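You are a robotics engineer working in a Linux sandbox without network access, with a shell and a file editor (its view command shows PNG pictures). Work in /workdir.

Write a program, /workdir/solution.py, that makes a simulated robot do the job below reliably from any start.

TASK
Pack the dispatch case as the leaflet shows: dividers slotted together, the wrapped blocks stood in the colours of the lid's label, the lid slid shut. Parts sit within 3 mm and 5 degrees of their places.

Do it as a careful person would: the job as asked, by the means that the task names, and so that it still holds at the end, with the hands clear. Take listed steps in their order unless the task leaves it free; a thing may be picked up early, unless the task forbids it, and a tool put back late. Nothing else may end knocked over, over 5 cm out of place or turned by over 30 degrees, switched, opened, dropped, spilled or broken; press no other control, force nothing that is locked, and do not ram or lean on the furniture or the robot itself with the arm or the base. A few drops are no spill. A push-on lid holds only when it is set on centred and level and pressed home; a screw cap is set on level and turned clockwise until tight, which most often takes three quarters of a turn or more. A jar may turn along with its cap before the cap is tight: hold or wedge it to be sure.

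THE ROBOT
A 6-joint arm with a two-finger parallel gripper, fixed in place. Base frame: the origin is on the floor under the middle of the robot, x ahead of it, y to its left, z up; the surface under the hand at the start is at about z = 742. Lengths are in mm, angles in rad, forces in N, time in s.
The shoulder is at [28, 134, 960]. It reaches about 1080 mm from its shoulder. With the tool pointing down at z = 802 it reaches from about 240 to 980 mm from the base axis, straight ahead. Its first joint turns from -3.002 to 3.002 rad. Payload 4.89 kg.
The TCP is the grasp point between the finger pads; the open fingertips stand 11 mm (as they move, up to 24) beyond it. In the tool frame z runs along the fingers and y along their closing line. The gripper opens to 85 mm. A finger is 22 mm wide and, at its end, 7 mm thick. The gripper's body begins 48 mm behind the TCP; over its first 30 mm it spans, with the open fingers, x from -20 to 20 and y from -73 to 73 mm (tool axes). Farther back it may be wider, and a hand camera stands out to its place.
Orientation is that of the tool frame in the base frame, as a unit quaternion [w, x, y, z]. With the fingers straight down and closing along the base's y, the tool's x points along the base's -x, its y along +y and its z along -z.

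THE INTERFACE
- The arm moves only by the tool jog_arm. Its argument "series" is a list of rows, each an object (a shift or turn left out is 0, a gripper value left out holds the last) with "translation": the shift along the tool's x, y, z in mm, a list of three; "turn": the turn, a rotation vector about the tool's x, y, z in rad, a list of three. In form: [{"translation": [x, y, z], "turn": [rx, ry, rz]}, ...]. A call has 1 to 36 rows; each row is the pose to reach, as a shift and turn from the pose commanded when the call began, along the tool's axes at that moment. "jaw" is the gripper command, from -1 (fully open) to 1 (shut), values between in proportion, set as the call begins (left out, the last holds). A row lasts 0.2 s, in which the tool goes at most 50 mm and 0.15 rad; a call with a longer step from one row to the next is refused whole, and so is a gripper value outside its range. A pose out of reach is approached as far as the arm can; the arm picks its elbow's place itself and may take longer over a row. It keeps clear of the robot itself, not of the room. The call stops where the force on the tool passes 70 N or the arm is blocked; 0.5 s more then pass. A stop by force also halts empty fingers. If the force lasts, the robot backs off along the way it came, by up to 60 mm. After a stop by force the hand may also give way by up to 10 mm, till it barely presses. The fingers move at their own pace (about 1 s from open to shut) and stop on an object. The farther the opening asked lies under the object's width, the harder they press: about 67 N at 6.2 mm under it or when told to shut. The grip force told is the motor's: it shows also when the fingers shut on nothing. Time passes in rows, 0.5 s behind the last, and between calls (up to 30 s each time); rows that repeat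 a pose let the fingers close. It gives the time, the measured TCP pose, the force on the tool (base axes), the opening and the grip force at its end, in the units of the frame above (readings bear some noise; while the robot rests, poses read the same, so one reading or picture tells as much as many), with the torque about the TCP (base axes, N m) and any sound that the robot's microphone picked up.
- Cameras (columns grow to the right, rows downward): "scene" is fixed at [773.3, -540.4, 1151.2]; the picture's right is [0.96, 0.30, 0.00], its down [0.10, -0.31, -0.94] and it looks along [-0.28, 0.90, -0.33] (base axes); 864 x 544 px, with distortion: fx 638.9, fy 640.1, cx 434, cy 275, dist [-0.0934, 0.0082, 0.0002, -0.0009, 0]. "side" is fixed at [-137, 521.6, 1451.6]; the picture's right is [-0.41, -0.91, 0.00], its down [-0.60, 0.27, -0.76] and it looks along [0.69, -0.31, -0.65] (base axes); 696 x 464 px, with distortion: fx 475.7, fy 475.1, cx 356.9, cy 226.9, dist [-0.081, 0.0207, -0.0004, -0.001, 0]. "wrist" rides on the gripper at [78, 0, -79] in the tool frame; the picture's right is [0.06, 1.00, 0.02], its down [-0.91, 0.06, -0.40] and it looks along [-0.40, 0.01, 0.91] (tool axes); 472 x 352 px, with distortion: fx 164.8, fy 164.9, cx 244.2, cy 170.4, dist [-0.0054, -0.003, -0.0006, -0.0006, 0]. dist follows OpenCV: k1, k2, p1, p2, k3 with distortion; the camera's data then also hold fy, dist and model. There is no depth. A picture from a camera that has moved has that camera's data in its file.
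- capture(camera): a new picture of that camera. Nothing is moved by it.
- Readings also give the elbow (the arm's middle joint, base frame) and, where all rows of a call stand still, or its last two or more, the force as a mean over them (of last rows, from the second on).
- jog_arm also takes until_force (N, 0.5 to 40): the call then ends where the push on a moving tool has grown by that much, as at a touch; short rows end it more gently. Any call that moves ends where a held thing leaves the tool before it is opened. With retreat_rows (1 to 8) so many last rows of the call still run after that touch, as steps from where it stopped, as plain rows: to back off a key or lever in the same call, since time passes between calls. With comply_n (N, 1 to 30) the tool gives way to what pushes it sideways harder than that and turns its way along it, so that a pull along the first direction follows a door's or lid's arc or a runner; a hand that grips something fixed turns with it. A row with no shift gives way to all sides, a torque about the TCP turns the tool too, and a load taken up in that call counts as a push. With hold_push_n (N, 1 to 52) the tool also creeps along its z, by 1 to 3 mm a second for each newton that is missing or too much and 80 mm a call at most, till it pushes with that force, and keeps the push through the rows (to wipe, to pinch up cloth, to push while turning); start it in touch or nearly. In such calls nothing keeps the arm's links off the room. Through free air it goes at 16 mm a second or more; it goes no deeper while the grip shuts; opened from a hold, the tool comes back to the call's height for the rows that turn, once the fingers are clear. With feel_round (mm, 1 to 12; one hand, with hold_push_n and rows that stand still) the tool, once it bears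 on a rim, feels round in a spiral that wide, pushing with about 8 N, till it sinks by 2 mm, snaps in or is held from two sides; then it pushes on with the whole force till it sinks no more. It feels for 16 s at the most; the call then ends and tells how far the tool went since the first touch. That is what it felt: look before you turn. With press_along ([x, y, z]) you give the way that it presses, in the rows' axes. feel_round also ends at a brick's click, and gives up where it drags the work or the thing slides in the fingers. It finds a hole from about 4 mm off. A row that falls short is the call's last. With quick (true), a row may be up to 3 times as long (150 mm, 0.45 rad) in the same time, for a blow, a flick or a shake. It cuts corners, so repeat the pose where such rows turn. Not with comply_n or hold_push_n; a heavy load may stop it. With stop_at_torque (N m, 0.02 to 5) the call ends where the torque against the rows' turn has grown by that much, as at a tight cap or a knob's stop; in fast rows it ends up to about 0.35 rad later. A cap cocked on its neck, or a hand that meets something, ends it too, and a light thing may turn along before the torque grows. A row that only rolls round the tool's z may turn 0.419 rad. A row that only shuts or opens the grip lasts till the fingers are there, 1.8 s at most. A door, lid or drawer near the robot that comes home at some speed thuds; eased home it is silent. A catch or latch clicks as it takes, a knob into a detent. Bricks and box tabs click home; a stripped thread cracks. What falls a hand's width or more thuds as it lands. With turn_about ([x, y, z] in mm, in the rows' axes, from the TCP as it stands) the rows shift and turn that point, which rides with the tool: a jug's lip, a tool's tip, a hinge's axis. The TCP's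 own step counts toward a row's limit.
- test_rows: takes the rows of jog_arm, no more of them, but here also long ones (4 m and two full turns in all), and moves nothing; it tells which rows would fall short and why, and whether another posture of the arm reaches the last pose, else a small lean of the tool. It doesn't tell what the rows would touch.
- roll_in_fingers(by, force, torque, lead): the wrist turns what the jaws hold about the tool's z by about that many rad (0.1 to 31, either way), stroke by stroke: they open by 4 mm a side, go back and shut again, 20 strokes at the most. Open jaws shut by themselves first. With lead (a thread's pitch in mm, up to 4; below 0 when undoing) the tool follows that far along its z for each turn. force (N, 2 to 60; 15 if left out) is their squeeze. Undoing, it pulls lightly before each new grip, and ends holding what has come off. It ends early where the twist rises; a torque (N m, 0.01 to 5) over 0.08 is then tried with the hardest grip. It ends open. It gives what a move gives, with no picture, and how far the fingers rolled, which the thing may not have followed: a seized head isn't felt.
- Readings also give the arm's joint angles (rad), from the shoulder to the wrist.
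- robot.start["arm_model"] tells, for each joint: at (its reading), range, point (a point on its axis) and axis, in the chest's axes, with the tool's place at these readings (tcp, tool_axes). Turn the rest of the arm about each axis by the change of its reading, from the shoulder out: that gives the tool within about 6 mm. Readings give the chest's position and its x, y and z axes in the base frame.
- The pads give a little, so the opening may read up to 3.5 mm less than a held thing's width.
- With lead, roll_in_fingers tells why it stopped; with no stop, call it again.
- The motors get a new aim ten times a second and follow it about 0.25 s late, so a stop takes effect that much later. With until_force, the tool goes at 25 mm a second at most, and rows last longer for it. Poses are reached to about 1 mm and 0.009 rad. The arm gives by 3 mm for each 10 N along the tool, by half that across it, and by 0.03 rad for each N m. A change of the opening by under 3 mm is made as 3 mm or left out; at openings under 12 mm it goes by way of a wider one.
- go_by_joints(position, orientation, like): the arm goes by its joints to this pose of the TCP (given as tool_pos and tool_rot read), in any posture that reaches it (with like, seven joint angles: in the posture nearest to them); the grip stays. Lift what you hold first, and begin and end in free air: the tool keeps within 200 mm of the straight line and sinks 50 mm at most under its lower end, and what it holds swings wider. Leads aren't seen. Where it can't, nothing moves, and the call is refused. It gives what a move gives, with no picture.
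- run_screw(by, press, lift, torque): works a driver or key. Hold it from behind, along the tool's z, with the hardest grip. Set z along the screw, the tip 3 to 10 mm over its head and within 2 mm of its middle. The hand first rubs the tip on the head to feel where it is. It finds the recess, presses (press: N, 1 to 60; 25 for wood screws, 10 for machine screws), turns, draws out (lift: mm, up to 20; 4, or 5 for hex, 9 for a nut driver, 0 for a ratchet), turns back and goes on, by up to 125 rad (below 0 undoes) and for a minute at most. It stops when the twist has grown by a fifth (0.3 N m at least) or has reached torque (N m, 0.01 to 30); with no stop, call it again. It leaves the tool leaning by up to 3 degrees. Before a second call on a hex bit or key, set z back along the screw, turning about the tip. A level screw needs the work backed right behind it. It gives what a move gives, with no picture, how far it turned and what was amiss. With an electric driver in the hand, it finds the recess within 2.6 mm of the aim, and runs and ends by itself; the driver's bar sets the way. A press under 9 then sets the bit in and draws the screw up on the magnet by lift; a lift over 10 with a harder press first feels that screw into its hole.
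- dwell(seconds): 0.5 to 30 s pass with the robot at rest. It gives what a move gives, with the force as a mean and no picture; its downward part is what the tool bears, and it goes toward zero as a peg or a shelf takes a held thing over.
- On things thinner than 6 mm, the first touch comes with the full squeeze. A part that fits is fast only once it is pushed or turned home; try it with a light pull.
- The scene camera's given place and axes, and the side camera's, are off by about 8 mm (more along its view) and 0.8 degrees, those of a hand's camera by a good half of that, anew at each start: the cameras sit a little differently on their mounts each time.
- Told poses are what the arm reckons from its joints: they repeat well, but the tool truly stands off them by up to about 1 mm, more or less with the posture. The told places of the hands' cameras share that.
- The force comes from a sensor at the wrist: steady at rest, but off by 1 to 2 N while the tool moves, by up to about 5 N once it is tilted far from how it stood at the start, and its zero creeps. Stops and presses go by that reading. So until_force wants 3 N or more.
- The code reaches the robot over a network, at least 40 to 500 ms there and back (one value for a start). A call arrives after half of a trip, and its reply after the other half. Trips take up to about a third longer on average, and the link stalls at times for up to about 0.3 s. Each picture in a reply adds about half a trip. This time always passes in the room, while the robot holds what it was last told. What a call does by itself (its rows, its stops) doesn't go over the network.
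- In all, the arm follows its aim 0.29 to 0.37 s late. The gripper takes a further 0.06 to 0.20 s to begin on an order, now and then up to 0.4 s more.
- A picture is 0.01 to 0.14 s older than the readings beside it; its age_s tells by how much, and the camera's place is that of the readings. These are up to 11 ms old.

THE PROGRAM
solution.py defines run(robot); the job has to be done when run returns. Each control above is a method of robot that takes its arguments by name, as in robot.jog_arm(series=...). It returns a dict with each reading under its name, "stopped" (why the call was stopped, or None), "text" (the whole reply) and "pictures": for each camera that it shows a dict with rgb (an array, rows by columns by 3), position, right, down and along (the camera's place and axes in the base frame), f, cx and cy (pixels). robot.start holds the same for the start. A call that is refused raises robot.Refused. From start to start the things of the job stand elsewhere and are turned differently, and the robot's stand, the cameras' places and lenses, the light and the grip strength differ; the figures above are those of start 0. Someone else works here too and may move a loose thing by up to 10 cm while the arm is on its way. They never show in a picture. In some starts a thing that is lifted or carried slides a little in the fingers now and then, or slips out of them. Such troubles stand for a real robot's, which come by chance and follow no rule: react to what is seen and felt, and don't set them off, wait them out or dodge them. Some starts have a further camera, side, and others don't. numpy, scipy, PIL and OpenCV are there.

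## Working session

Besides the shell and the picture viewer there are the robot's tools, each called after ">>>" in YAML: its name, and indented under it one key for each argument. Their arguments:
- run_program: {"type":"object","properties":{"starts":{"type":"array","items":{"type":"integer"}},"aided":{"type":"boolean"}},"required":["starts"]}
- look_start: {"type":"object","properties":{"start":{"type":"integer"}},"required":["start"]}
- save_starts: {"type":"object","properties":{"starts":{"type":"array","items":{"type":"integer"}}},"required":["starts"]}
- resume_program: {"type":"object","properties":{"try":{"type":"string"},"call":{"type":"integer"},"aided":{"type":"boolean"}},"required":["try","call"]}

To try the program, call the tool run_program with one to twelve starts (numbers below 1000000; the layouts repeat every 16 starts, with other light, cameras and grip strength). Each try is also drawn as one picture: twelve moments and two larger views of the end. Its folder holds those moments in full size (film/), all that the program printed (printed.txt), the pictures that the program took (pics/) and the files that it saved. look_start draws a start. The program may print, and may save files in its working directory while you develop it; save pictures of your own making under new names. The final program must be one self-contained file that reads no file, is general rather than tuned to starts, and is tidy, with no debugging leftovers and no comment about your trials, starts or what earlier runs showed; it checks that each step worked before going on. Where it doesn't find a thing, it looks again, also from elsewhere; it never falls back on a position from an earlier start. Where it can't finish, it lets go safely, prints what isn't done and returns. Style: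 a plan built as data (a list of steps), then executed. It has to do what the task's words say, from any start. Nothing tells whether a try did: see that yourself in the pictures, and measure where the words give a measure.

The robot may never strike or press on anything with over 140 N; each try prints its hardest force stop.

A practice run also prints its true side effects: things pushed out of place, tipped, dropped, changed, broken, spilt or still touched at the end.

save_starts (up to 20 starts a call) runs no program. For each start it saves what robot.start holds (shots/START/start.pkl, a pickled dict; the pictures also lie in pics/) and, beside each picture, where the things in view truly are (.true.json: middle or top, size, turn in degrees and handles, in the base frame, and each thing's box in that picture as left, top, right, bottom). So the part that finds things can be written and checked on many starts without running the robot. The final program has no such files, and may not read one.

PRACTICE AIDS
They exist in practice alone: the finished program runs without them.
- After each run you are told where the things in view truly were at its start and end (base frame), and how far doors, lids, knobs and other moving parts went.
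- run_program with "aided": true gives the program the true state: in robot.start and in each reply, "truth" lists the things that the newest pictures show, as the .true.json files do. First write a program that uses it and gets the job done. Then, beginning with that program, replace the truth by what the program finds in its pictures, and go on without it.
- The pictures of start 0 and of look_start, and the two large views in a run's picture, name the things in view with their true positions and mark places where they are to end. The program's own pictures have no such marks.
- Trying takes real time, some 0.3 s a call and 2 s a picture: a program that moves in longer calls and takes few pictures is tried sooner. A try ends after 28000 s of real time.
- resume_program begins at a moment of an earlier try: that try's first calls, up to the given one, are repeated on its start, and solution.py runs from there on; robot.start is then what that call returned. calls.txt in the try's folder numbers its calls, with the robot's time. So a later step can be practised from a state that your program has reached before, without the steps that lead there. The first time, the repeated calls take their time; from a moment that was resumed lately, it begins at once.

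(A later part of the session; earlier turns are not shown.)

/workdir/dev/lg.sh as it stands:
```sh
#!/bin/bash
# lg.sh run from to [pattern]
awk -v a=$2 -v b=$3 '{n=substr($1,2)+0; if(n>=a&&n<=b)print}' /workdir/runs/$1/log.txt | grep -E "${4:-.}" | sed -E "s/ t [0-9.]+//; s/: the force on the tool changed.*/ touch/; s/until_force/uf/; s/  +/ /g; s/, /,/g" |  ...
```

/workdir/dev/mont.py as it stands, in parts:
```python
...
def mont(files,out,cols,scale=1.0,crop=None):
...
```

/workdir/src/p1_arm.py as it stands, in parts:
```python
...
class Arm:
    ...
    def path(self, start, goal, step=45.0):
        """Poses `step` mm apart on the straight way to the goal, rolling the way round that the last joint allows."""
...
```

>>> run_program:
  starts: [0,1,2,3,5,7,9,10]
  aided: true

```text
start 0: the program ran to its end; ended at 1527 s after 594 calls; force stops 0; side effects: none; picture: runs/028_start0/film.png
truly, at the start (base frame, mm): dispatch case middle [572.0, 422.0, 782.0], turned -37.0 degrees; long divider middle [365.0, 520.0, 762.0], turned -42.0 degrees; long divider middle [388.0, 545.0, 762.0], turned -42.0 degrees; short divider middle [309.0, 446.0, 758.0], turned -49.0 degrees; short divider middle [342.0, 495.0, 762.0], turned -42.0 degrees; short divider middle [410.0, 570.0, 762.0], turned -42.0 degrees; copper wrapped block middle [674.0, 86.0, 770.0], turned -166.0 degrees; silver wrapped block middle [723.0, 54.0, 770.0], turned -166.0 degrees; dark wrapped block middle [822.0, 149.0, 770.0], turned -7.0 degrees; silver wrapped block middle [691.0, 265.0, 770.0], turned 47.0 degrees; dark wrapped block middle [748.0, 178.0, 770.0], turned 139.0 degrees; copper wrapped block middle [537.0, 308.0, 770.0], turned 16.0 degrees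; copper wrapped block middle [580.0, 81.0, 770.0], turned 61.0 degrees; dark wrapped block middle [671.0, 359.0, 770.0], turned -68.0 degrees; silver wrapped block middle [652.0, 26.0, 770.0], turned 34.0 degrees; dark wrapped block middle [735.0, 313.0, 770.0], turned 126.0 degrees
truly, at the end (base frame, mm): dispatch case middle [572.0, 422.0, 782.0], turned -37.0 degrees; long divider middle [582.0, 435.0, 766.0], turned -37.0 degrees; long divider middle [562.0, 408.0, 766.0], turned -37.0 degrees; short divider middle [416.0, 435.0, 751.0], turned -97.0 degrees; short divider middle [571.0, 422.0, 766.0], turned 53.0 degrees; short divider middle [545.0, 442.0, 766.0], turned 53.0 degrees; copper wrapped block middle [674.0, 86.0, 770.0], turned -166.0 degrees; silver wrapped block middle [723.0, 54.0, 770.0], turned -166.0 degrees; dark wrapped block middle [822.0, 149.0, 770.0], turned -7.0 degrees; silver wrapped block middle [691.0, 265.0, 770.0], turned 47.0 degrees; dark wrapped block middle [748.0, 178.0, 770.0], turned 139.0 degrees; copper wrapped block middle [537.0, 308.0, 770.0], turned 16.0 degrees; copper wrapped block middle [580.0, 81.0, 770.0], turned 61.0 degrees; dark wrapped block middle [671.0, 359.0, 770.0], turned -68.0 degrees; silver wrapped block middle [652.0, 26.0, 770.0], turned 34.0 degrees; dark wrapped block middle [735.0, 313.0, 770.0], turned 126.0 degrees
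[594]Not done: slot in short divider 3 cpu 390

start 1: the program ran to its end; ended at 1246 s after 465 calls; force stops 0; side effects: case long was dropped, not set down; picture: runs/028_start1/film.png
truly, at the start (base frame, mm): dispatch case middle [163.0, 667.0, 788.0], turned -173.0 degrees; long divider middle [-17.0, 620.0, 769.0], turned 4.0 degrees; long divider middle [-19.0, 654.0, 769.0], turned 4.0 degrees; short divider middle [-11.0, 520.0, 769.0], turned 4.0 degrees; short divider middle [-13.0, 554.0, 769.0], turned 4.0 degrees; short divider middle [-15.0, 587.0, 769.0], turned 4.0 degrees; copper wrapped block middle [336.0, 582.0, 777.0], turned 85.0 degrees; silver wrapped block middle [357.0, 644.0, 777.0], turned 128.0 degrees; dark wrapped block middle [473.0, 654.0, 777.0], turned -111.0 degrees; silver wrapped block middle [372.0, 542.0, 777.0], turned 120.0 degrees; dark wrapped block middle [426.0, 467.0, 777.0], turned 127.0 degrees; copper wrapped block middle [313.0, 656.0, 777.0], turned -95.0 degrees; copper wrapped block middle [473.0, 442.0, 777.0], turned -63.0 degrees; dark wrapped block middle [401.0, 733.0, 777.0], turned -9.0 degrees; silver wrapped block middle [551.0, 692.0, 777.0], turned -89.0 degrees; dark wrapped block middle [565.0, 516.0, 777.0], turned 105.0 degrees
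truly, at the end (base frame, mm): dispatch case middle [163.0, 667.0, 788.0], turned -173.0 degrees; long divider middle [161.0, 684.0, 773.0], turned 7.0 degrees; long divider middle [165.0, 651.0, 773.0], turned 7.0 degrees; short divider middle [164.0, 667.0, 773.0], turned 97.0 degrees; short divider middle [196.0, 671.0, 773.0], turned 97.0 degrees; short divider middle [63.0, 661.0, 752.0], turned 95.0 degrees; copper wrapped block middle [336.0, 582.0, 777.0], turned 85.0 degrees; silver wrapped block middle [357.0, 644.0, 777.0], turned 128.0 degrees; dark wrapped block middle [473.0, 654.0, 777.0], turned -111.0 degrees; silver wrapped block middle [372.0, 542.0, 777.0], turned 120.0 degrees; dark wrapped block middle [426.0, 467.0, 777.0], turned 127.0 degrees; copper wrapped block middle [313.0, 656.0, 777.0], turned -95.0 degrees; copper wrapped block middle [473.0, 442.0, 777.0], turned -63.0 degrees; dark wrapped block middle [401.0, 733.0, 777.0], turned -9.0 degrees; silver wrapped block middle [551.0, 692.0, 777.0], turned -89.0 degrees; dark wrapped block middle [565.0, 516.0, 777.0], turned 105.0 degrees
[465]Not done: slot in short divider 3 cpu 444

start 2: the program ran to its end; ended at 1596 s after 603 calls; force stops 0; side effects: none; picture: runs/028_start2/film.png
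truly, at the start (base frame, mm): dispatch case middle [303.0, 761.0, 777.0], turned -12.0 degrees; long divider middle [16.0, 650.0, 757.0], turned -3.0 degrees; long divider middle [24.0, 788.0, 757.0], turned -3.0 degrees; short divider middle [22.0, 753.0, 757.0], turned -3.0 degrees; short divider middle [18.0, 684.0, 757.0], turned -3.0 degrees; short divider middle [20.0, 719.0, 757.0], turned -3.0 degrees; copper wrapped block middle [476.0, 528.0, 766.0], turned 137.0 degrees; silver wrapped block middle [540.0, 850.0, 766.0], turned 120.0 degrees; dark wrapped block middle [513.0, 641.0, 766.0], turned 127.0 degrees; silver wrapped block middle [381.0, 597.0, 766.0], turned -112.0 degrees; dark wrapped block middle [593.0, 613.0, 766.0], turned -23.0 degrees; copper wrapped block middle [413.0, 538.0, 766.0], turned 93.0 degrees; copper wrapped block middle [143.0, 733.0, 766.0], turned -158.0 degrees; dark wrapped block middle [405.0, 663.0, 766.0], turned 145.0 degrees; silver wrapped block middle [546.0, 745.0, 766.0], turned -114.0 degrees; dark wrapped block middle [372.0, 524.0, 766.0], turned -172.0 degrees
truly, at the end (base frame, mm): dispatch case middle [302.0, 768.0, 777.0], turned -13.0 degrees; long divider middle [298.0, 751.0, 761.0], turned -13.0 degrees; long divider middle [305.0, 784.0, 761.0], turned 167.0 degrees; short divider middle [267.0, 775.0, 761.0], turned 77.0 degrees; short divider middle [286.0, 772.0, 797.0], turned 94.0 degrees; short divider middle [157.0, 827.0, 753.0], turned 90.0 degrees; copper wrapped block middle [476.0, 528.0, 766.0], turned 137.0 degrees; silver wrapped block middle [540.0, 850.0, 766.0], turned 120.0 degrees; dark wrapped block middle [513.0, 641.0, 766.0], turned 127.0 degrees; silver wrapped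 block middle [381.0, 597.0, 766.0], turned -112.0 degrees; dark wrapped block middle [593.0, 613.0, 766.0], turned -23.0 degrees; copper wrapped block middle [413.0, 538.0, 766.0], turned 93.0 degrees; copper wrapped block middle [143.0, 734.0, 766.0], turned -159.0 degrees; dark wrapped block middle [405.0, 663.0, 766.0], turned 145.0 degrees; silver wrapped block middle [546.0, 745.0, 766.0], turned -114.0 degrees; dark wrapped block middle [372.0, 524.0, 766.0], turned -172.0 degrees
[603]Not done: slot in short divider 2; slot in short divider 3 cpu 318

start 3: the program ran to its end; ended at 979 s after 352 calls; force stops 0; side effects: none; picture: runs/028_start3/film.png
truly, at the start (base frame, mm): dispatch case middle [339.0, 756.0, 788.0], turned 22.0 degrees; long divider middle [135.0, 749.0, 767.0], turned -4.0 degrees; long divider middle [128.0, 642.0, 767.0], turned -4.0 degrees; short divider middle [137.0, 785.0, 767.0], turned -4.0 degrees; short divider middle [123.0, 679.0, 767.0], turned -4.0 degrees; short divider middle [133.0, 713.0, 767.0], turned -4.0 degrees; copper wrapped block middle [722.0, 542.0, 776.0], turned 81.0 degrees; silver wrapped block middle [481.0, 841.0, 776.0], turned -128.0 degrees; dark wrapped block middle [461.0, 544.0, 776.0], turned 86.0 degrees; silver wrapped block middle [521.0, 611.0, 776.0], turned 176.0 degrees; dark wrapped block middle [645.0, 631.0, 776.0], turned -26.0 degrees; copper wrapped block middle [597.0, 663.0, 776.0], turned 153.0 degrees; copper wrapped block middle [603.0, 517.0, 776.0], turned -172.0 degrees; dark wrapped block middle [741.0, 744.0, 776.0], turned 139.0 degrees; silver wrapped block middle [594.0, 593.0, 776.0], turned 53.0 degrees; dark wrapped block middle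 [579.0, 754.0, 776.0], turned -160.0 degrees
truly, at the end (base frame, mm): dispatch case middle [339.0, 756.0, 788.0], turned 22.0 degrees; long divider middle [333.0, 773.0, 771.0], turned 22.0 degrees; long divider middle [237.0, 686.0, 798.0], turned 26.0 degrees; short divider middle [137.0, 785.0, 767.0], turned -4.0 degrees; short divider middle [123.0, 679.0, 767.0], turned -4.0 degrees; short divider middle [126.0, 713.0, 767.0], turned -3.0 degrees; copper wrapped block middle [722.0, 542.0, 776.0], turned 81.0 degrees; silver wrapped block middle [481.0, 841.0, 776.0], turned -128.0 degrees; dark wrapped block middle [461.0, 544.0, 776.0], turned 86.0 degrees; silver wrapped block middle [521.0, 611.0, 776.0], turned 176.0 degrees; dark wrapped block middle [645.0, 631.0, 776.0], turned -26.0 degrees; copper wrapped block middle [597.0, 663.0, 776.0], turned 153.0 degrees; copper wrapped block middle [603.0, 517.0, 776.0], turned -172.0 degrees; dark wrapped block middle [741.0, 744.0, 776.0], turned 139.0 degrees; silver wrapped block middle [594.0, 593.0, 776.0], turned 53.0 degrees; dark wrapped block middle [579.0, 754.0, 776.0], turned -160.0 degrees
[352]Not done: slot in long divider 2; slot in short divider 1; slot in short divider 2; slot in short divider 3 cpu 377

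start 5: the program ran to its end; ended at 1200 s after 447 calls; force stops 0; side effects: case short was dropped, not set down; picture: runs/028_start5/film.png
truly, at the start (base frame, mm): dispatch case middle [316.0, 716.0, 783.0], turned 18.0 degrees; long divider middle [134.0, 733.0, 763.0], turned -3.0 degrees; long divider middle [136.0, 767.0, 763.0], turned -3.0 degrees; short divider middle [116.0, 611.0, 759.0], turned -2.0 degrees; short divider middle [131.0, 666.0, 763.0], turned -3.0 degrees; short divider middle [133.0, 699.0, 763.0], turned -3.0 degrees; copper wrapped block middle [638.0, 787.0, 771.0], turned -96.0 degrees; silver wrapped block middle [738.0, 660.0, 771.0], turned 72.0 degrees; dark wrapped block middle [723.0, 499.0, 771.0], turned -80.0 degrees; silver wrapped block middle [494.0, 670.0, 771.0], turned 143.0 degrees; dark wrapped block middle [588.0, 578.0, 771.0], turned -171.0 degrees; copper wrapped block middle [429.0, 762.0, 771.0], turned -94.0 degrees; copper wrapped block middle [577.0, 658.0, 771.0], turned -126.0 degrees; dark wrapped block middle [709.0, 730.0, 771.0], turned -10.0 degrees; silver wrapped block middle [688.0, 628.0, 771.0], turned 178.0 degrees; dark wrapped block middle [561.0, 742.0, 771.0], turned -61.0 degrees
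truly, at the end (base frame, mm): dispatch case middle [323.0, 761.0, 783.0], turned 20.0 degrees; long divider middle [329.0, 745.0, 767.0], turned -161.0 degrees; long divider middle [317.0, 777.0, 767.0], turned -160.0 degrees; short divider middle [210.0, 693.0, 746.0], turned 80.0 degrees; short divider middle [291.0, 749.0, 767.0], turned 110.0 degrees; short divider middle [133.0, 699.0, 763.0], turned -3.0 degrees; copper wrapped block middle [638.0, 787.0, 771.0], turned -96.0 degrees; silver wrapped block middle [738.0, 660.0, 771.0], turned 72.0 degrees; dark wrapped block middle [723.0, 499.0, 771.0], turned -80.0 degrees; silver wrapped block middle [494.0, 670.0, 771.0], turned 143.0 degrees; dark wrapped block middle [588.0, 578.0, 771.0], turned -171.0 degrees; copper wrapped block middle [429.0, 762.0, 771.0], turned -94.0 degrees; copper wrapped block middle [577.0, 658.0, 771.0], turned -126.0 degrees; dark wrapped block middle [709.0, 730.0, 771.0], turned -10.0 degrees; silver wrapped block middle [688.0, 628.0, 771.0], turned 178.0 degrees; dark wrapped block middle [561.0, 742.0, 771.0], turned -61.0 degrees
[447]Not done: slot in short divider 2; slot in short divider 3 cpu 341

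start 7: the program ran to its end; ended at 733 s after 237 calls; force stops 0; side effects: none; picture: runs/028_start7/film.png
truly, at the start (base frame, mm): dispatch case middle [605.0, 406.0, 772.0], turned -66.0 degrees; long divider middle [395.0, 568.0, 753.0], turned -41.0 degrees; long divider middle [418.0, 594.0, 753.0], turned -41.0 degrees; short divider middle [328.0, 491.0, 753.0], turned -41.0 degrees; short divider middle [351.0, 517.0, 753.0], turned -41.0 degrees; short divider middle [373.0, 542.0, 753.0], turned -41.0 degrees; copper wrapped block middle [652.0, 150.0, 761.0], turned -62.0 degrees; silver wrapped block middle [571.0, 170.0, 761.0], turned -66.0 degrees; dark wrapped block middle [787.0, 198.0, 761.0], turned -45.0 degrees; silver wrapped block middle [614.0, 195.0, 761.0], turned -33.0 degrees; dark wrapped block middle [670.0, 263.0, 761.0], turned 139.0 degrees; copper wrapped block middle [700.0, 19.0, 761.0], turned 120.0 degrees; copper wrapped block middle [703.0, 191.0, 761.0], turned -35.0 degrees; dark wrapped block middle [762.0, 154.0, 761.0], turned -66.0 degrees; silver wrapped block middle [397.0, 391.0, 761.0], turned 106.0 degrees; dark wrapped block middle [923.0, 262.0, 761.0], turned 8.0 degrees
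truly, at the end (base frame, mm): dispatch case middle [605.0, 407.0, 772.0], turned -66.0 degrees; long divider middle [490.0, 702.0, 736.0], turned 91.0 degrees; long divider middle [570.0, 330.0, 801.0], turned -156.0 degrees; short divider middle [328.0, 491.0, 753.0], turned -41.0 degrees; short divider middle [351.0, 517.0, 753.0], turned -41.0 degrees; short divider middle [373.0, 542.0, 753.0], turned -41.0 degrees; copper wrapped block middle [652.0, 150.0, 761.0], turned -62.0 degrees; silver wrapped block middle [571.0, 170.0, 761.0], turned -66.0 degrees; dark wrapped block middle [787.0, 198.0, 761.0], turned -45.0 degrees; silver wrapped block middle [614.0, 195.0, 761.0], turned -33.0 degrees; dark wrapped block middle [670.0, 263.0, 761.0], turned 139.0 degrees; copper wrapped block middle [700.0, 19.0, 761.0], turned 120.0 degrees; copper wrapped block middle [703.0, 191.0, 761.0], turned -35.0 degrees; dark wrapped block middle [762.0, 154.0, 761.0], turned -66.0 degrees; silver wrapped block middle [397.0, 391.0, 761.0], turned 106.0 degrees; dark wrapped block middle [923.0, 262.0, 761.0], turned 8.0 degrees
[237]Not done: slot in long divider 1; slot in long divider 2; slot in short divider 1; slot in short divider 2; sl cpu 247

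start 9: the program ran to its end; ended at 913 s after 339 calls; force stops 0; side effects: case long was dropped, not set down; picture: runs/028_start9/film.png
truly, at the start (base frame, mm): dispatch case middle [227.0, 751.0, 782.0], turned -21.0 degrees; long divider middle [12.0, 728.0, 761.0], turned -5.0 degrees; long divider middle [15.0, 764.0, 761.0], turned -5.0 degrees; short divider middle [8.0, 620.0, 761.0], turned -5.0 degrees; short divider middle [6.0, 657.0, 761.0], turned -5.0 degrees; short divider middle [9.0, 692.0, 761.0], turned -5.0 degrees; copper wrapped block middle [609.0, 633.0, 770.0], turned 33.0 degrees; silver wrapped block middle [520.0, 629.0, 770.0], turned 168.0 degrees; dark wrapped block middle [471.0, 557.0, 770.0], turned -122.0 degrees; silver wrapped block middle [544.0, 533.0, 770.0], turned 118.0 degrees; dark wrapped block middle [303.0, 612.0, 770.0], turned 24.0 degrees; copper wrapped block middle [469.0, 723.0, 770.0], turned 115.0 degrees; copper wrapped block middle [416.0, 695.0, 770.0], turned 50.0 degrees; dark wrapped block middle [444.0, 484.0, 770.0], turned -157.0 degrees; silver wrapped block middle [400.0, 836.0, 770.0], turned -118.0 degrees; dark wrapped block middle [387.0, 609.0, 770.0], turned -67.0 degrees
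truly, at the end (base frame, mm): dispatch case middle [232.0, 752.0, 782.0], turned -21.0 degrees; long divider middle [381.0, 762.0, 757.0], turned 45.0 degrees; long divider middle [239.0, 769.0, 789.0], turned -21.0 degrees; short divider middle [8.0, 620.0, 761.0], turned -5.0 degrees; short divider middle [6.0, 657.0, 761.0], turned -5.0 degrees; short divider middle [9.0, 692.0, 761.0], turned -5.0 degrees; copper wrapped block middle [609.0, 633.0, 770.0], turned 33.0 degrees; silver wrapped block middle [520.0, 629.0, 770.0], turned 168.0 degrees; dark wrapped block middle [471.0, 557.0, 770.0], turned -122.0 degrees; silver wrapped block middle [544.0, 533.0, 770.0], turned 118.0 degrees; dark wrapped block middle [303.0, 612.0, 770.0], turned 24.0 degrees; copper wrapped block middle [469.0, 723.0, 770.0], turned 115.0 degrees; copper wrapped block middle [416.0, 695.0, 770.0], turned 50.0 degrees; dark wrapped block middle [444.0, 484.0, 770.0], turned -157.0 degrees; silver wrapped block middle [400.0, 836.0, 770.0], turned -118.0 degrees; dark wrapped block middle [387.0, 609.0, 770.0], turned -67.0 degrees
[339]Not done: slot in long divider 1; slot in long divider 2; slot in short divider 1; slot in short divider 2; sl cpu 227

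start 10: the program ran to its end; ended at 872 s after 292 calls; force stops 0; side effects: case long was dropped, not set down; picture: runs/028_start10/film.png
truly, at the start (base frame, mm): dispatch case middle [291.0, 717.0, 779.0], turned -3.0 degrees; long divider middle [100.0, 759.0, 759.0], turned -4.0 degrees; long divider middle [95.0, 690.0, 759.0], turned 176.0 degrees; short divider middle [93.0, 656.0, 759.0], turned -4.0 degrees; short divider middle [97.0, 724.0, 759.0], turned 176.0 degrees; short divider middle [102.0, 793.0, 759.0], turned -4.0 degrees; copper wrapped block middle [639.0, 512.0, 767.0], turned 178.0 degrees; silver wrapped block middle [672.0, 801.0, 767.0], turned 114.0 degrees; dark wrapped block middle [556.0, 554.0, 767.0], turned 106.0 degrees; silver wrapped block middle [635.0, 673.0, 767.0], turned 25.0 degrees; dark wrapped block middle [543.0, 793.0, 767.0], turned 69.0 degrees; copper wrapped block middle [500.0, 598.0, 767.0], turned -10.0 degrees; copper wrapped block middle [612.0, 765.0, 767.0], turned -138.0 degrees; dark wrapped block middle [689.0, 621.0, 767.0], turned 174.0 degrees; silver wrapped block middle [672.0, 691.0, 767.0], turned -62.0 degrees; dark wrapped block middle [483.0, 711.0, 767.0], turned -164.0 degrees
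truly, at the end (base frame, mm): dispatch case middle [294.0, 721.0, 779.0], turned -2.0 degrees; long divider middle [295.0, 739.0, 763.0], turned -3.0 degrees; long divider middle [344.0, 654.0, 807.0], turned 88.0 degrees; short divider middle [93.0, 656.0, 759.0], turned -4.0 degrees; short divider middle [97.0, 724.0, 759.0], turned 176.0 degrees; short divider middle [102.0, 793.0, 759.0], turned -4.0 degrees; copper wrapped block middle [639.0, 512.0, 767.0], turned 178.0 degrees; silver wrapped block middle [672.0, 801.0, 767.0], turned 114.0 degrees; dark wrapped block middle [556.0, 554.0, 767.0], turned 106.0 degrees; silver wrapped block middle [635.0, 673.0, 767.0], turned 25.0 degrees; dark wrapped block middle [543.0, 793.0, 767.0], turned 69.0 degrees; copper wrapped block middle [500.0, 598.0, 767.0], turned -10.0 degrees; copper wrapped block middle [612.0, 765.0, 767.0], turned -138.0 degrees; dark wrapped block middle [689.0, 621.0, 767.0], turned 174.0 degrees; silver wrapped block middle [672.0, 691.0, 767.0], turned -62.0 degrees; dark wrapped block middle [483.0, 711.0, 767.0], turned -164.0 degrees
[292]Not done: slot in long divider 2; slot in short divider 1; slot in short divider 2; slot in short divider 3 cpu 276
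```

```bash
cd /workdir; cat > dev/inj.sh <<'E'
#!/bin/bash
for d in /workdir/runs/$1*; do echo "== $(basename $d)"; grep -E "PRINT" $d/log.txt | grep -v "wiggle\|arm was stopped" | sed -E 's/PRINT //; s/slot in (long|short) divider/\1/; s/the //g; s/Not done.*/ND/; s/no such part is to be seen/NOSUCH/; s/part is not where it was/NOTWHERE/; s/(long|short) proud/OK/' | tr '\n' ';' | cut -c1-${2:-1200}; echo; done
E
chmod +x dev/inj.sh; dev/inj.sh 028; echo; echo real slips; grep -l "" runs/0[12]*/log.txt | grep -v 028 | while read f; do grep -B3 -E "PRINT.*(slipped out|arm was stopped)" $f | grep -E "SLID|PRINT" | sed "s|^|$(basename $(dirname $f)) |" | cut -c1-120; done
```

```text
== 028_start0
[45] INJECT 4 15;[117] OK 0.4;[117] long 2: NOSUCH;[163] long 2: NOSUCH;[228] INJECT 11 20;[324] OK -0.3;[332] INJECT 14 16;[385] OK -0.3;[393] INJECT 5 22;[439] OK -0.3;[447] INJECT 9 20;[485] short 3: fingers met something on way down;[512] short 3: fingers met something on way down;[539] short 3: fingers met something on way down;[566] short 3: fingers met something on way down;[593] short 3: fingers met something on way down;[594] ND;

== 028_start1
[45] INJECT 13 15;[118] OK -0.3;[126] INJECT 13 15;[207] OK -0.4;[215] INJECT 12 22;[269] OK -0.3;[277] INJECT 4 22;[359] OK -0.5;[359] short 3: hand can't get at part;[380] short 3: hand can't get at part;[401] short 3: hand can't get at part;[422] short 3: hand can't get at part;[443] short 3: hand can't get at part;[464] short 3: hand can't get at part;[465] ND;

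== 028_start10
[45] INJECT 13 15;[98] OK -0.5;[106] INJECT 9 15;[158] OK 3.4;[161] OK 2.7;[161] long 2: NOSUCH;[193] OK 2.7;[196] OK 2.3;[216] long 2: fingers met something on way down;[243] long 2: fingers met something on way down;[270] long 2: fingers met something on way down;[291] long 2: NOSUCH;[292] ND;

== 028_start2
[45] INJECT 14 17;[130] OK -0.5;[138] INJECT 2 17;[222] OK -0.3;[230] INJECT 7 20;[313] OK -0.9;[321] INJECT 13 20;[400] short 2: divider doesn't go in;[449] short 2: divider doesn't go in;[498] short 2: divider doesn't go in;[546] short 2: divider doesn't go in;[595] short 2: divider doesn't go in;[603] ND;

== 028_start3
[45] INJECT 10 15;[116] OK -0.2;[116] long 2: NOSUCH;[163] long 2: NOSUCH;[210] long 2: NOSUCH;[257] long 2: NOSUCH;[304] long 2: NOSUCH;[351] long 2: NOSUCH;[352] ND;

== 028_start5
[34] find parts and read label: case is not where it was;[66] INJECT 13 15;[151] OK -0.7;[159] INJECT 4 15;[242] OK -0.5;[250] INJECT 12 24;[305] OK -0.7;[311] short 2: fingers met something on way down;[338] short 2: fingers met something on way down;[365] short 2: fingers met something on way down;[392] short 2: fingers met something on way down;[419] short 2: fingers met something on way down;[446] short 2: fingers met something on way down;[447] ND;

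== 028_start7
[45] INJECT 9 29;[85] long 1: part has slipped out of fingers;[188] long 1: fingers met something on way down;[215] long 1: fingers met something on way down;[236] long 1: NOSUCH;[237] ND;

== 028_start9
[45] INJECT 12 14;[98] OK 28.1;[120] long 1: divider doesn't go in;[150] OK 28.0;[172] long 1: divider doesn't go in;[203] OK 28.2;[226] long 1: divider doesn't go in;[256] OK 28.5;[279] long 1: divider doesn't go in;[309] OK 27.8;[331] long 1: divider doesn't go in;[339] ND;


real slips
018_start4 [350] PRINT stand block 4 of row 1: the part has slipped out of the fingers 0.0 0.1 0.2
019_start3 [554] PRINT stand block 2 of row 3: the arm was stopped on its way
019_start3 [576] PRINT stand block 2 of row 3: the arm was stopped on its way
019_start3 [598] PRINT stand block 2 of row 3: the arm was stopped on its way
019_start5 [712] PRINT stand block 4 of row 3: the arm was stopped on its way
019_start5 [735] PRINT stand block 4 of row 3: the arm was stopped on its way
019_start5 [757] PRINT stand block 4 of row 3: the arm was stopped on its way
019_start8 [80] PRINT slot in long divider 2: the part has slipped out of the fingers
019_start8 [111] PRINT SLID long [ -7.1  15.3 129. ] 90
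019_start8 [111] PRINT slot in long divider 2: the arm was stopped on its way
022_start37 [145] PRINT slot in short divider 3: the part has slipped out of the fingers
022_start6 [46] SLID long [ 17.1   5.4 131.1] 90
022_start6 [46] PRINT slot in long divider 1: the arm was stopped on its way
022_start6 [118] PRINT slot in long divider 2: the part has slipped out of the fingers
023_start8 [67] PRINT slot in long divider 2: the part has slipped out of the fingers
023_start8 [122] SLID long [  0.3  26.7 130. ] 0
023_start8 [122] PRINT slot in long divider 2: the arm was stopped on its way
025_start4 [46] SLID long [ -8.6  -0.5 126.5] 0
025_start4 [46] PRINT slot in long divider 1: the arm was stopped on its way
026_start37 [68] PRINT slot in long divider 2: the part has slipped out of the fingers
026_start8 [45] PRINT slot in long divider 1: the part has slipped out of the fingers
026_start8 [97] PRINT slot in long divider 1: the part has slipped out of the fingers
027_start41 [91] SLID short [ -0.7  16.2 119. ] 90
027_start41 [91] PRINT slot in short divider 1: the arm was stopped on its way
027_start70 [114] SLID short [-52.1   4.2 130.9] 82
027_start70 [114] PRINT slot in short divider 2: the arm was stopped on its way
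```

```bash
cd /workdir && for e in 019_start8:80 019_start8:111 022_start37:145 022_start6:46 022_start6:118 023_start8:67 023_start8:122 025_start4:46 026_start37:68 026_start8:45 026_start8:97 027_start41:91 027_start70:114; do r=${e%:*}; n=${e#*:}; echo "== $e"; awk -v a=$((n-2)) -v b=$((n+1)) '{n=substr($1,2)+0; if(n>=a&&n<=b)print}' runs/$r/log.txt | grep -E " (lift|travel|close_on) |TRUTH (long|short)" | sed -E 's/F \[.*op/op/' | tail -4 | cut -c1-190; done
```

```text
== 019_start8:80
[79] travel 700 25  t 171.8 [557.0, 195.1, 880.1] op 0.0 76.5  
== 019_start8:111
[109] TRUTH long divider [577.0, 419.0, 775.0] -88.0 [758.0, 792.0]
[110] TRUTH long divider [580.0, 418.0, 780.0] -89.0 [763.0, 798.0]
[111] TRUTH long divider [562.0, 421.0, 752.0] -88.0 [749.0, 755.0]
[111] travel 700 25  t 235.2 [576.5, 413.7, 909.5] opped in row 1: the held thing left the tool; the commanded pose is now the measured one 
== 022_start37:145
[144] close_on 1112 1 {'jaw': 1.0} t 335.8 [132.6, 699.5, 789.7] op 5.7 81.7  
[145] TRUTH short divider [129.0, 699.0, 763.0] -2.0 [747.0, 780.0]
[145] lift 1135 3  t 337.2 [132.6, 699.5, 809.7] op 5.2 1.2  
== 022_start6:46
[45] TRUTH long divider [0.0, 511.0, 787.0] 1.0 [771.0, 803.0]
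[45] lift 1135 3  t 111.8 [0.0, 511.3, 815.3] op 5.6 70.6  
[46] TRUTH long divider [0.0, 523.0, 763.0] 1.0 [760.0, 766.0]
[46] travel 796 23  t 113.9 [17.6, 520.3, 922.8] opped in row 7: the held thing left the tool; the commanded pose is now the measured one ['heard: thud']
== 022_start6:118
[117] close_on 1112 1 {'jaw': 0.31} t 285.5 [-63.4, 523.3, 785.2] op 32.5 16.9  
[118] TRUTH long divider [0.0, 523.0, 780.0] 0.0 [774.0, 786.0]
[118] lift 1135 3  t 286.8 [-63.7, 522.5, 804.6] op 32.0 0.8  
[119] TRUTH long divider [-2.0, 525.0, 763.0] 1.0 [760.0, 766.0]
== 023_start8:67
[66] close_on 1128 1 {'jaw': 1.0} t 171.9 [576.7, 419.1, 783.0] op 5.9 96.6  
[67] lift 1151 3  t 173.3 [576.6, 419.1, 802.9] op 0.0 1.3  
== 023_start8:122
[121] TRUTH long divider [576.0, 419.0, 776.0] -88.0 [759.0, 793.0]
[121] lift 1151 3  t 334.6 [576.3, 418.8, 804.1] op 5.9 95.9  
[122] TRUTH long divider [569.0, 314.0, 752.0] -167.0 [735.0, 768.0]
[122] travel 802 31  t 339.2 [565.1, 286.9, 909.7] opped in row 19: the held thing left the tool; the commanded pose is now the measured one ['heard: thud']
== 025_start4:46
[45] TRUTH long divider [34.0, 679.0, 786.0] -3.0 [770.0, 803.0]
[45] lift 1185 3  t 119.7 [33.9, 678.9, 812.8] op 5.6 21.8  
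[46] TRUTH long divider [43.0, 679.0, 766.0] -3.0 [749.0, 782.0]
[46] travel 808 15  t 121.3 [33.9, 679.6, 920.1] opped in row 6: the held thing left the tool; the commanded pose is now the measured one 
== 026_start37:68
[67] close_on 1173 1 {'jaw': 1.0} t 176.0 [135.2, 732.1, 790.2] op 5.7 81.8  
[68] lift 1196 3  t 177.7 [135.1, 732.5, 810.5] opped in row 3: the held thing left the tool; the commanded pose is now the measured one 
== 026_start8:45
[44] close_on 1173 1 {'jaw': 1.0} t 125.9 [612.5, 420.2, 784.1] op 5.9 96.5  
[45] lift 1196 3  t 127.3 [612.5, 420.1, 803.4] op 0.0 1.4  
== 026_start8:97
[96] close_on 1173 1 {'jaw': 1.0} t 288.5 [612.7, 421.3, 783.7] op 5.9 96.0  
[97] lift 1196 3  t 290.1 [612.5, 421.1, 803.6] op 2.6 0.9  
== 027_start41:91
[90] TRUTH short divider [8.0, 619.0, 782.0] -5.0 [765.0, 799.0]
[90] lift 1196 3  t 204.3 [8.5, 618.5, 807.8] op 6.0 78.6  
[91] TRUTH short divider [10.0, 635.0, 757.0] -5.0 [754.0, 760.0]
[91] travel 818 18  t 205.7 [8.6, 618.8, 902.9] opped in row 5: the held thing left the tool; the commanded pose is now the measured one 
== 027_start70:114
[113] lift 1196 3  t 273.3 [-2.0, 612.2, 814.3] op 5.7 42.2  
[114] TRUTH short divider [50.0, 618.0, 762.0] 37.0 [747.0, 777.0]
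[114] travel 818 17  t 275.0 [-2.0, 611.9, 921.3] opped in row 6: the held thing left the tool; the commanded pose is now the measured one 
[115] TRUTH short divider [55.0, 619.0, 761.0] 41.0 [747.0, 775.0]
```

```bash
cd /workdir && ls runs/028_start0/film | tail -4; cat dev/mont.py; cat > dev/ends.py <<'E'
import sys,cv2,glob,numpy as np
sys.path.insert(0,'/workdir/dev')
from mont import mont
ims=[]
for n in sys.argv[2:]:
    im=cv2.imread(f'/workdir/runs/{sys.argv[1]}_start{n}/film.png')[600:].copy(); cv2.putText(im,n,(5,25),0,1,(0,0,255),2); ims.append(im)
mont(ims,'/workdir/dev/a.png',1)
E
python3 dev/ends.py 028 0 1 3 5
```

```text
08_845s.png
09_1159s.png
10_1304s.png
11_1527s.png
import sys,cv2,numpy as np,os
def mont(files,out,cols,scale=1.0,crop=None):
    ims=[]
    for f in files:
        i=cv2.imread(f) if isinstance(f,str) else f
        if crop: i=i[crop[1]:crop[3],crop[0]:crop[2]]
        i=cv2.resize(i,None,fx=scale,fy=scale,interpolation=cv2.INTER_CUBIC if scale>1 else cv2.INTER_AREA)
        if ims and i.shape!=ims[0].shape: i=cv2.resize(i,ims[0].shape[1::-1])
        if isinstance(f,str): cv2.putText(i,os.path.basename(f)[:-4],(3,14),0,0.45,(0,255,255),1)
        ims.append(i)
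    while len(ims)%cols: ims.append(ims[0]*0)
    cv2.imwrite(out,np.vstack([np.hstack(ims[k:k+cols]) for k in range(0,len(ims),cols)]))
if __name__=='__main__':
    mont(sys.argv[4:],sys.argv[1],int(sys.argv[2]),float(sys.argv[3]))
```

View /workdir/dev/a.png

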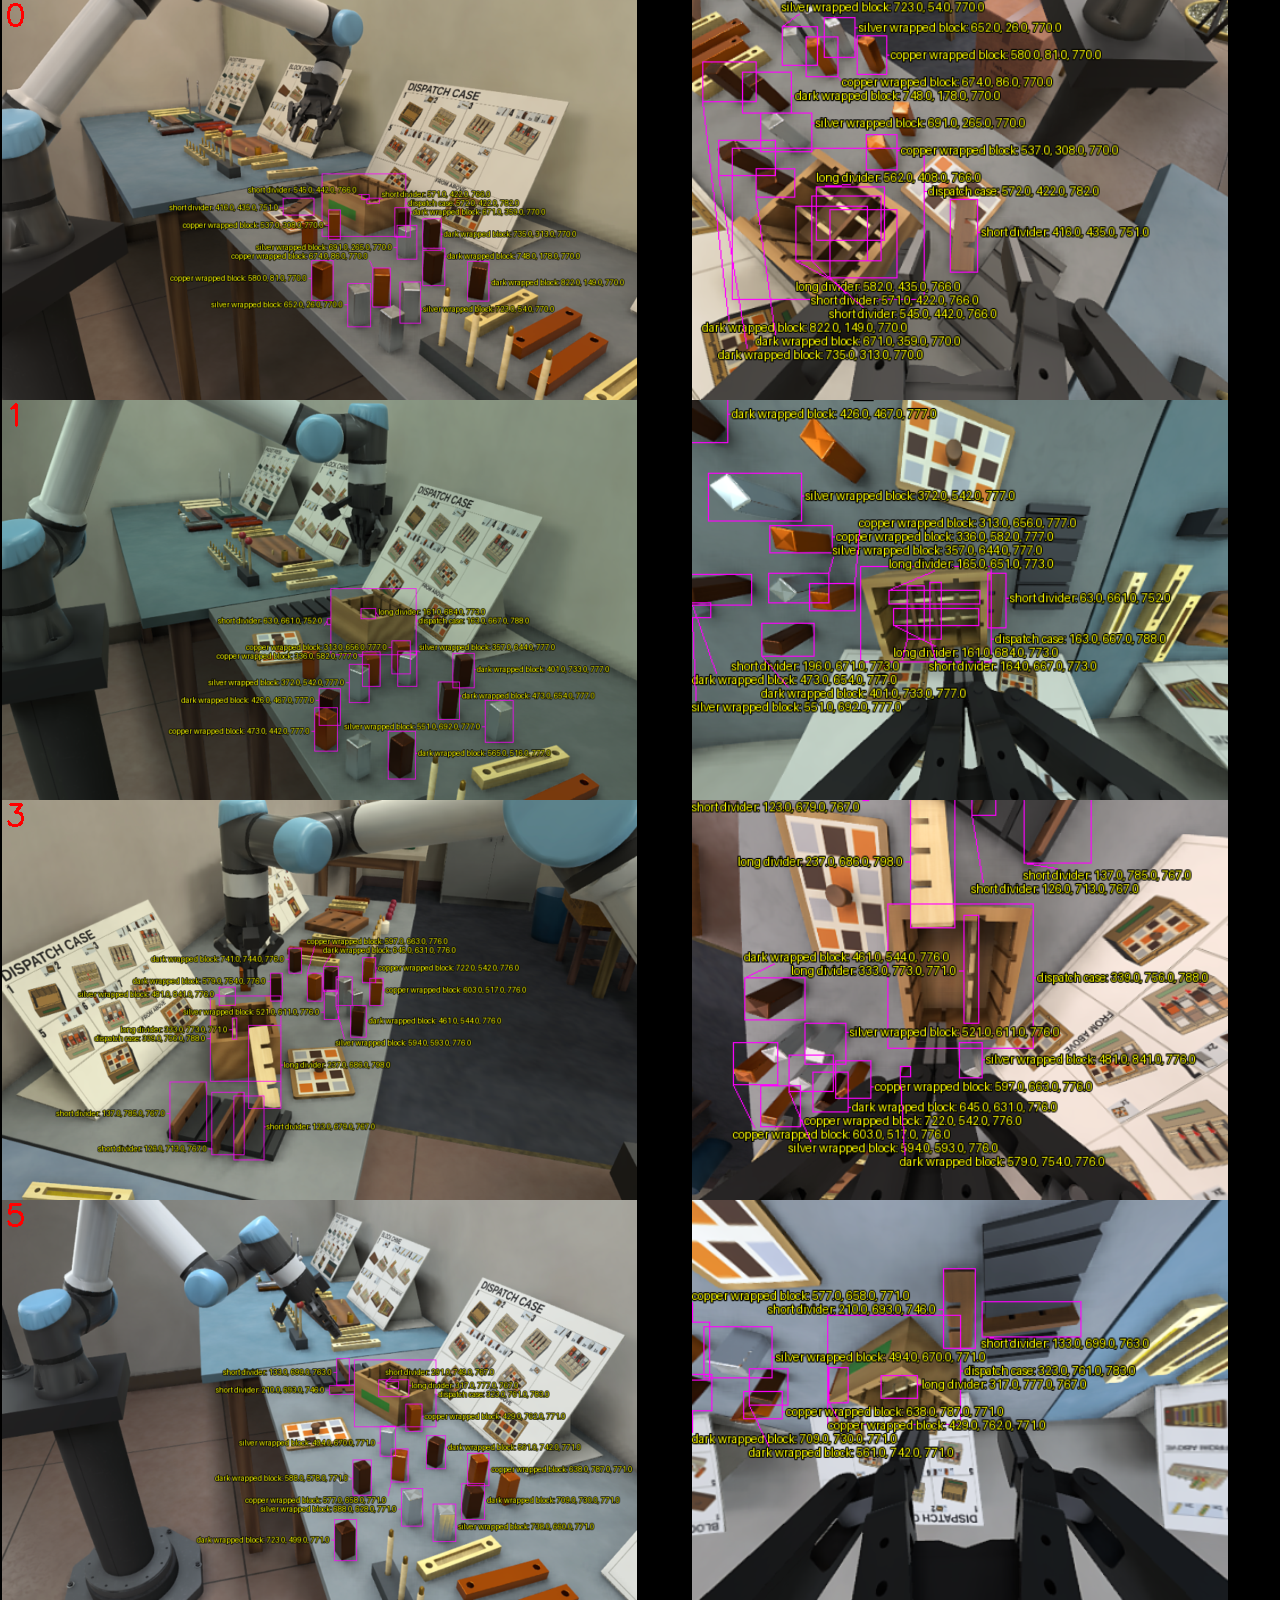

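```bash
cd /workdir && python3 dev/ends.py 028 2 7 9 10; dev/lg.sh 028_start7 45 237 'TRUTH long|fit (insp|check_held|find_fallen)|grasp|set_down|lift|close_on|PRINT|let_go' 165 | head -70
```

```text
[45] TRUTH long divider [418.0,593.0,772.0] -41.0 [756.0,788.0]
[45] lift 1197 3 [417.4,593.9,799.5] F [-0.3,-0.4,-0.4] T [0.05,-0.03,0.0] op 5.6 88.6 
[45] PRINT INJECT 9 29
[46] TRUTH long divider [450.0,565.0,880.0] -17.0 [864.0,896.0]
[47] TRUTH long divider [449.0,550.0,749.0] -42.0 [733.0,766.0]
[48] PRINT slot in long divider 1: the arm was stopped on its way
[49] let_go 1205 1 {'jaw': 0.69} [470.5,547.2,907.2] F [-0.65,0.09,0.0] T [-0.03,-0.08,0.01] op 12.8 0.2 
[75] fit find_fallen long [459.39 561.36 747.26] -118.5 d [-0.05 -0.69 0.22] [-95. -3. 4.] sc 0.9
[75] fit find_fallen long [457.61 560.39 735.37] -39.4 d [-0.66 0. 2.1 ] [ 0. 24. 0.] sc 0.58
[81] fit inspect long cream [459.08 561.25 747.26] 61.6 d [0.16 0.04 0.28] [ 0. -2. 0.] sc 0.75
[82] grasp 1186 4 [405.2,588.6,804.2] F [-0.6,-1.4,0.7] T [0.17,-0.08,0.11] op 48.8 0.1 
[83] grasp 1186 6 {'uf': 6} [405.0,588.2,780.8] F [-0.5,-1.5,0.7] T [0.16,-0.06,0.1] op 48.8 0.1 
[84] TRUTH long divider [397.0,572.0,755.0] -41.0 [739.0,771.0]
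[84] TRUTH long divider [451.0,549.0,754.0] -41.0 [746.0,762.0]
[84] close_on 1174 1 {'jaw': 0.31} [405.4,588.2,784.6] F [-0.94,-2.63,4.17] T [-0.04,-0.05,0.0] op 32.0 12.3 
[85] TRUTH long divider [400.0,576.0,753.0] -47.0 [746.0,761.0]
[85] TRUTH long divider [453.0,551.0,749.0] -46.0 [746.0,752.0]
[85] lift 1197 3 [404.7,587.4,800.2] F [-0.8,-1.0,0.4] T [0.08,-0.12,0.07] op 29.6 0.1 
[85] PRINT slot in long divider 1: the part has slipped out of the fingers
[87] let_go 1205 1 {'jaw': 0.15} [404.6,588.1,907.0] F [-0.73,-1.2,0.04] T [0.08,-0.12,0.06] op 36.7 0.2 
[113] fit find_fallen long [387.97 565.61 748.53] 134.2 d [-0.21 0.58 -0.1 ] [44. 2. -2.] sc 0.81
[113] fit find_fallen long [389.39 566.73 735.37] 133.3 d [-0.34 0. 2.27] [-0. 2. 0.] sc 0.31
[119] fit inspect long cream [388.12 565.3 748.53] 134.2 d [-0.34 0.03 -0.1 ] [-0. -1. -0.] sc 0.66
[120] grasp 1186 4 [351.4,617.7,798.1] F [-1.8,-1.7,0.5] T [0.14,-0.2,0.25] op 48.8 0.0 
[121] grasp 1186 6 {'uf': 6} [351.5,617.8,773.9] F [-1.3,-1.7,0.2] T [0.13,-0.17,0.21] op 48.8 0.1 
[122] TRUTH long divider [402.0,577.0,754.0] -44.0 [745.0,763.0]
[122] close_on 1174 1 {'jaw': 0.31} [351.5,617.8,773.8] F [-1.26,-1.52,0.34] T [0.12,-0.19,0.22] op 32.5 22.8 
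[123] TRUTH long divider [402.0,577.0,774.0] -44.0 [765.0,783.0]
[123] lift 1197 3 [351.6,617.5,794.3] F [-1.5,-1.5,-0.3] T [0.09,-0.23,0.2] op 32.5 22.1 
[124] TRUTH long divider [569.0,326.0,866.0] -130.0 [797.0,936.0]
[125] fit check_held long cream [562.26 341.19 866.51] 115.1 d [-0.52 -0.28 3.01] [ 16. 16. -23.] sc 0.41
[126] TRUTH long divider [567.0,329.0,864.0] -132.0 [794.0,934.0]
[126] set_down 1253 1 [551.7,324.9,929.4] F [-1.6,-1.0,-0.7] T [0.11,-0.24,0.06] op 32.5 22.6 
[127] TRUTH long divider [567.0,329.0,802.0] -133.0 [733.0,872.0]
[127] set_down 1254 23 {'uf': 4} [551.9,325.0,867.8] F [-1.8,-0.8,0.2] T [0.1,-0.27,0.03] op 32.5 22.4 stopped in row 23 touch
[128] TRUTH long divider [570.0,327.0,802.0] -156.0 [733.0,871.0]
[128] let_go 1205 1 {'jaw': 0.01} [552.0,325.0,867.8] F [-2.0,-0.77,-0.56] T [0.1,-0.26,0.04] op 42.3 0.2 
[129] TRUTH long divider [571.0,326.0,801.0] -159.0 [733.0,870.0]
[129] set_down 1258 5 [552.1,325.0,907.6] F [-1.9,-0.8,-1.3] T [0.11,-0.32,0.03] op 42.3 0.1 
[133] fit inspect long cream [564.57 340.42 801.34] 108.8 d [ 0.15 -1.22 4.69] [-88. -11. 0.] sc 0.54
[134] grasp 1186 4 [583.7,312.3,900.7] F [-0.3,0.5,-1.1] T [0.11,0.06,0.09] op 22.4 0.0 
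[135] grasp 1186 6 {'uf': 6} [584.0,312.3,877.0] F [-0.6,0.3,-1.4] T [0.16,0.06,0.06] op 22.4 0.0 
[136] close_on 1174 1 {'jaw': 1.0} [583.9,312.3,877.1] F [-0.41,0.47,-1.33] T [0.15,0.08,0.08] op 5.6 89.0 
[137] TRUTH long divider [569.0,326.0,821.0] -160.0 [752.0,890.0]
[137] lift 1197 3 [583.9,312.5,896.6] F [-0.3,0.7,-2.3] T [0.18,0.11,0.08] op 5.6 89.2 
[138] TRUTH long divider [490.0,702.0,736.0] 91.0 [733.0,740.0]
[138] PRINT slot in long divider 1: the arm was stopped on its way
[140] let_go 1205 1 {'jaw': 0.69} [474.1,625.3,907.1] F [-1.19,0.34,-2.21] T [0.23,-0.1,-0.05] op 12.8 0.4 
[166] fit find_fallen long [464.8 561.89 747.1 ] -131.6 d [-0.14 -1.01 -0.12] [-87. -1. 5.] sc 0.88
[166] fit find_fallen long [463.66 561.28 735.37] -45.9 d [-0.42 0. 1.1 ] [ 0. 18. 0.] sc 0.44
[172] fit inspect long cream [464.58 561.59 747.1 ] 48.6 d [-0.07 -0.01 0.37] [ 0. -3. 0.] sc 0.79
[173] grasp 1186 4 [412.6,594.5,804.0] F [-0.8,-1.7,0.4] T [0.19,-0.11,0.11] op 47.6 0.0 
[174] grasp 1186 6 {'uf': 6} [412.6,594.3,779.3] F [-1.1,-1.3,0.8] T [0.17,-0.15,0.13] op 47.6 0.1 
[175] close_on 1174 1 {'jaw': 0.31} [412.6,594.4,779.4] F [-1.05,-1.52,0.71] T [0.18,-0.14,0.12] op 32.0 15.1 
[176] TRUTH long divider [453.0,550.0,768.0] -47.0 [753.0,783.0]
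[176] lift 1197 3 [412.6,594.4,800.0] F [-1.0,-1.6,-0.3] T [0.14,-0.17,0.1] op 32.0 14.9 
[177] TRUTH long divider [568.0,329.0,866.0] -153.0 [797.0,935.0]
[178] fit check_held long cream [575.09 315.13 865.63] -65.9 d [-0.96 1.17 0.06] [ 1. -1. 11.] sc 0.8
[179] TRUTH long divider [566.0,329.0,864.0] -155.0 [795.0,933.0]
[179] set_down 1253 1 [553.0,323.0,930.6] F [-2.0,-1.0,-0.7] T [0.13,-0.26,0.06] op 32.0 15.1 
[180] TRUTH long divider [567.0,328.0,802.0] -155.0 [733.0,871.0]
[180] set_down 1254 23 {'uf': 4} [553.6,322.9,868.4] F [-1.8,-1.0,1.4] T [0.14,-0.32,0.04] op 32.0 15.2 
[181] TRUTH long divider [570.0,330.0,801.0] -156.0 [733.0,870.0]
[181] let_go 1205 1 {'jaw': 0.01} [553.6,323.0,867.2] F [-1.92,-0.84,-0.07] T [0.09,-0.3,0.03] op 42.3 0.0 
[182] set_down 1258 5 [553.4,323.0,907.2] F [-1.8,-1.1,-1.4] T [0.17,-0.32,0.04] op 42.3 0.3 
[186] fit inspect long cream [571.77 317.3 801.34] -62.8 d [-0.14 -1.19 3.51] [60. -7. 0.] sc 0.42
[187] grasp 1186 4 [564.2,351.5,901.4] F [-0.3,-1.9,1.1] T [0.24,-0.08,0.06] op 22.4 0.0 
[188] grasp 1186 6 {'uf': 6} [565.3,352.0,892.9] F [-0.3,-1.7,0.1] T [0.15,-0.1,0.03] op 22.4 0.0 stopped in row 5 touch
[188] PRINT slot in long divider 1: the fingers met something on the way down
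[213] fit inspect long cream [572.75 317.49 801.34] -60.0 d [0.02 0.18 2.68] [ 81. -10. 0.] sc 0.38
```

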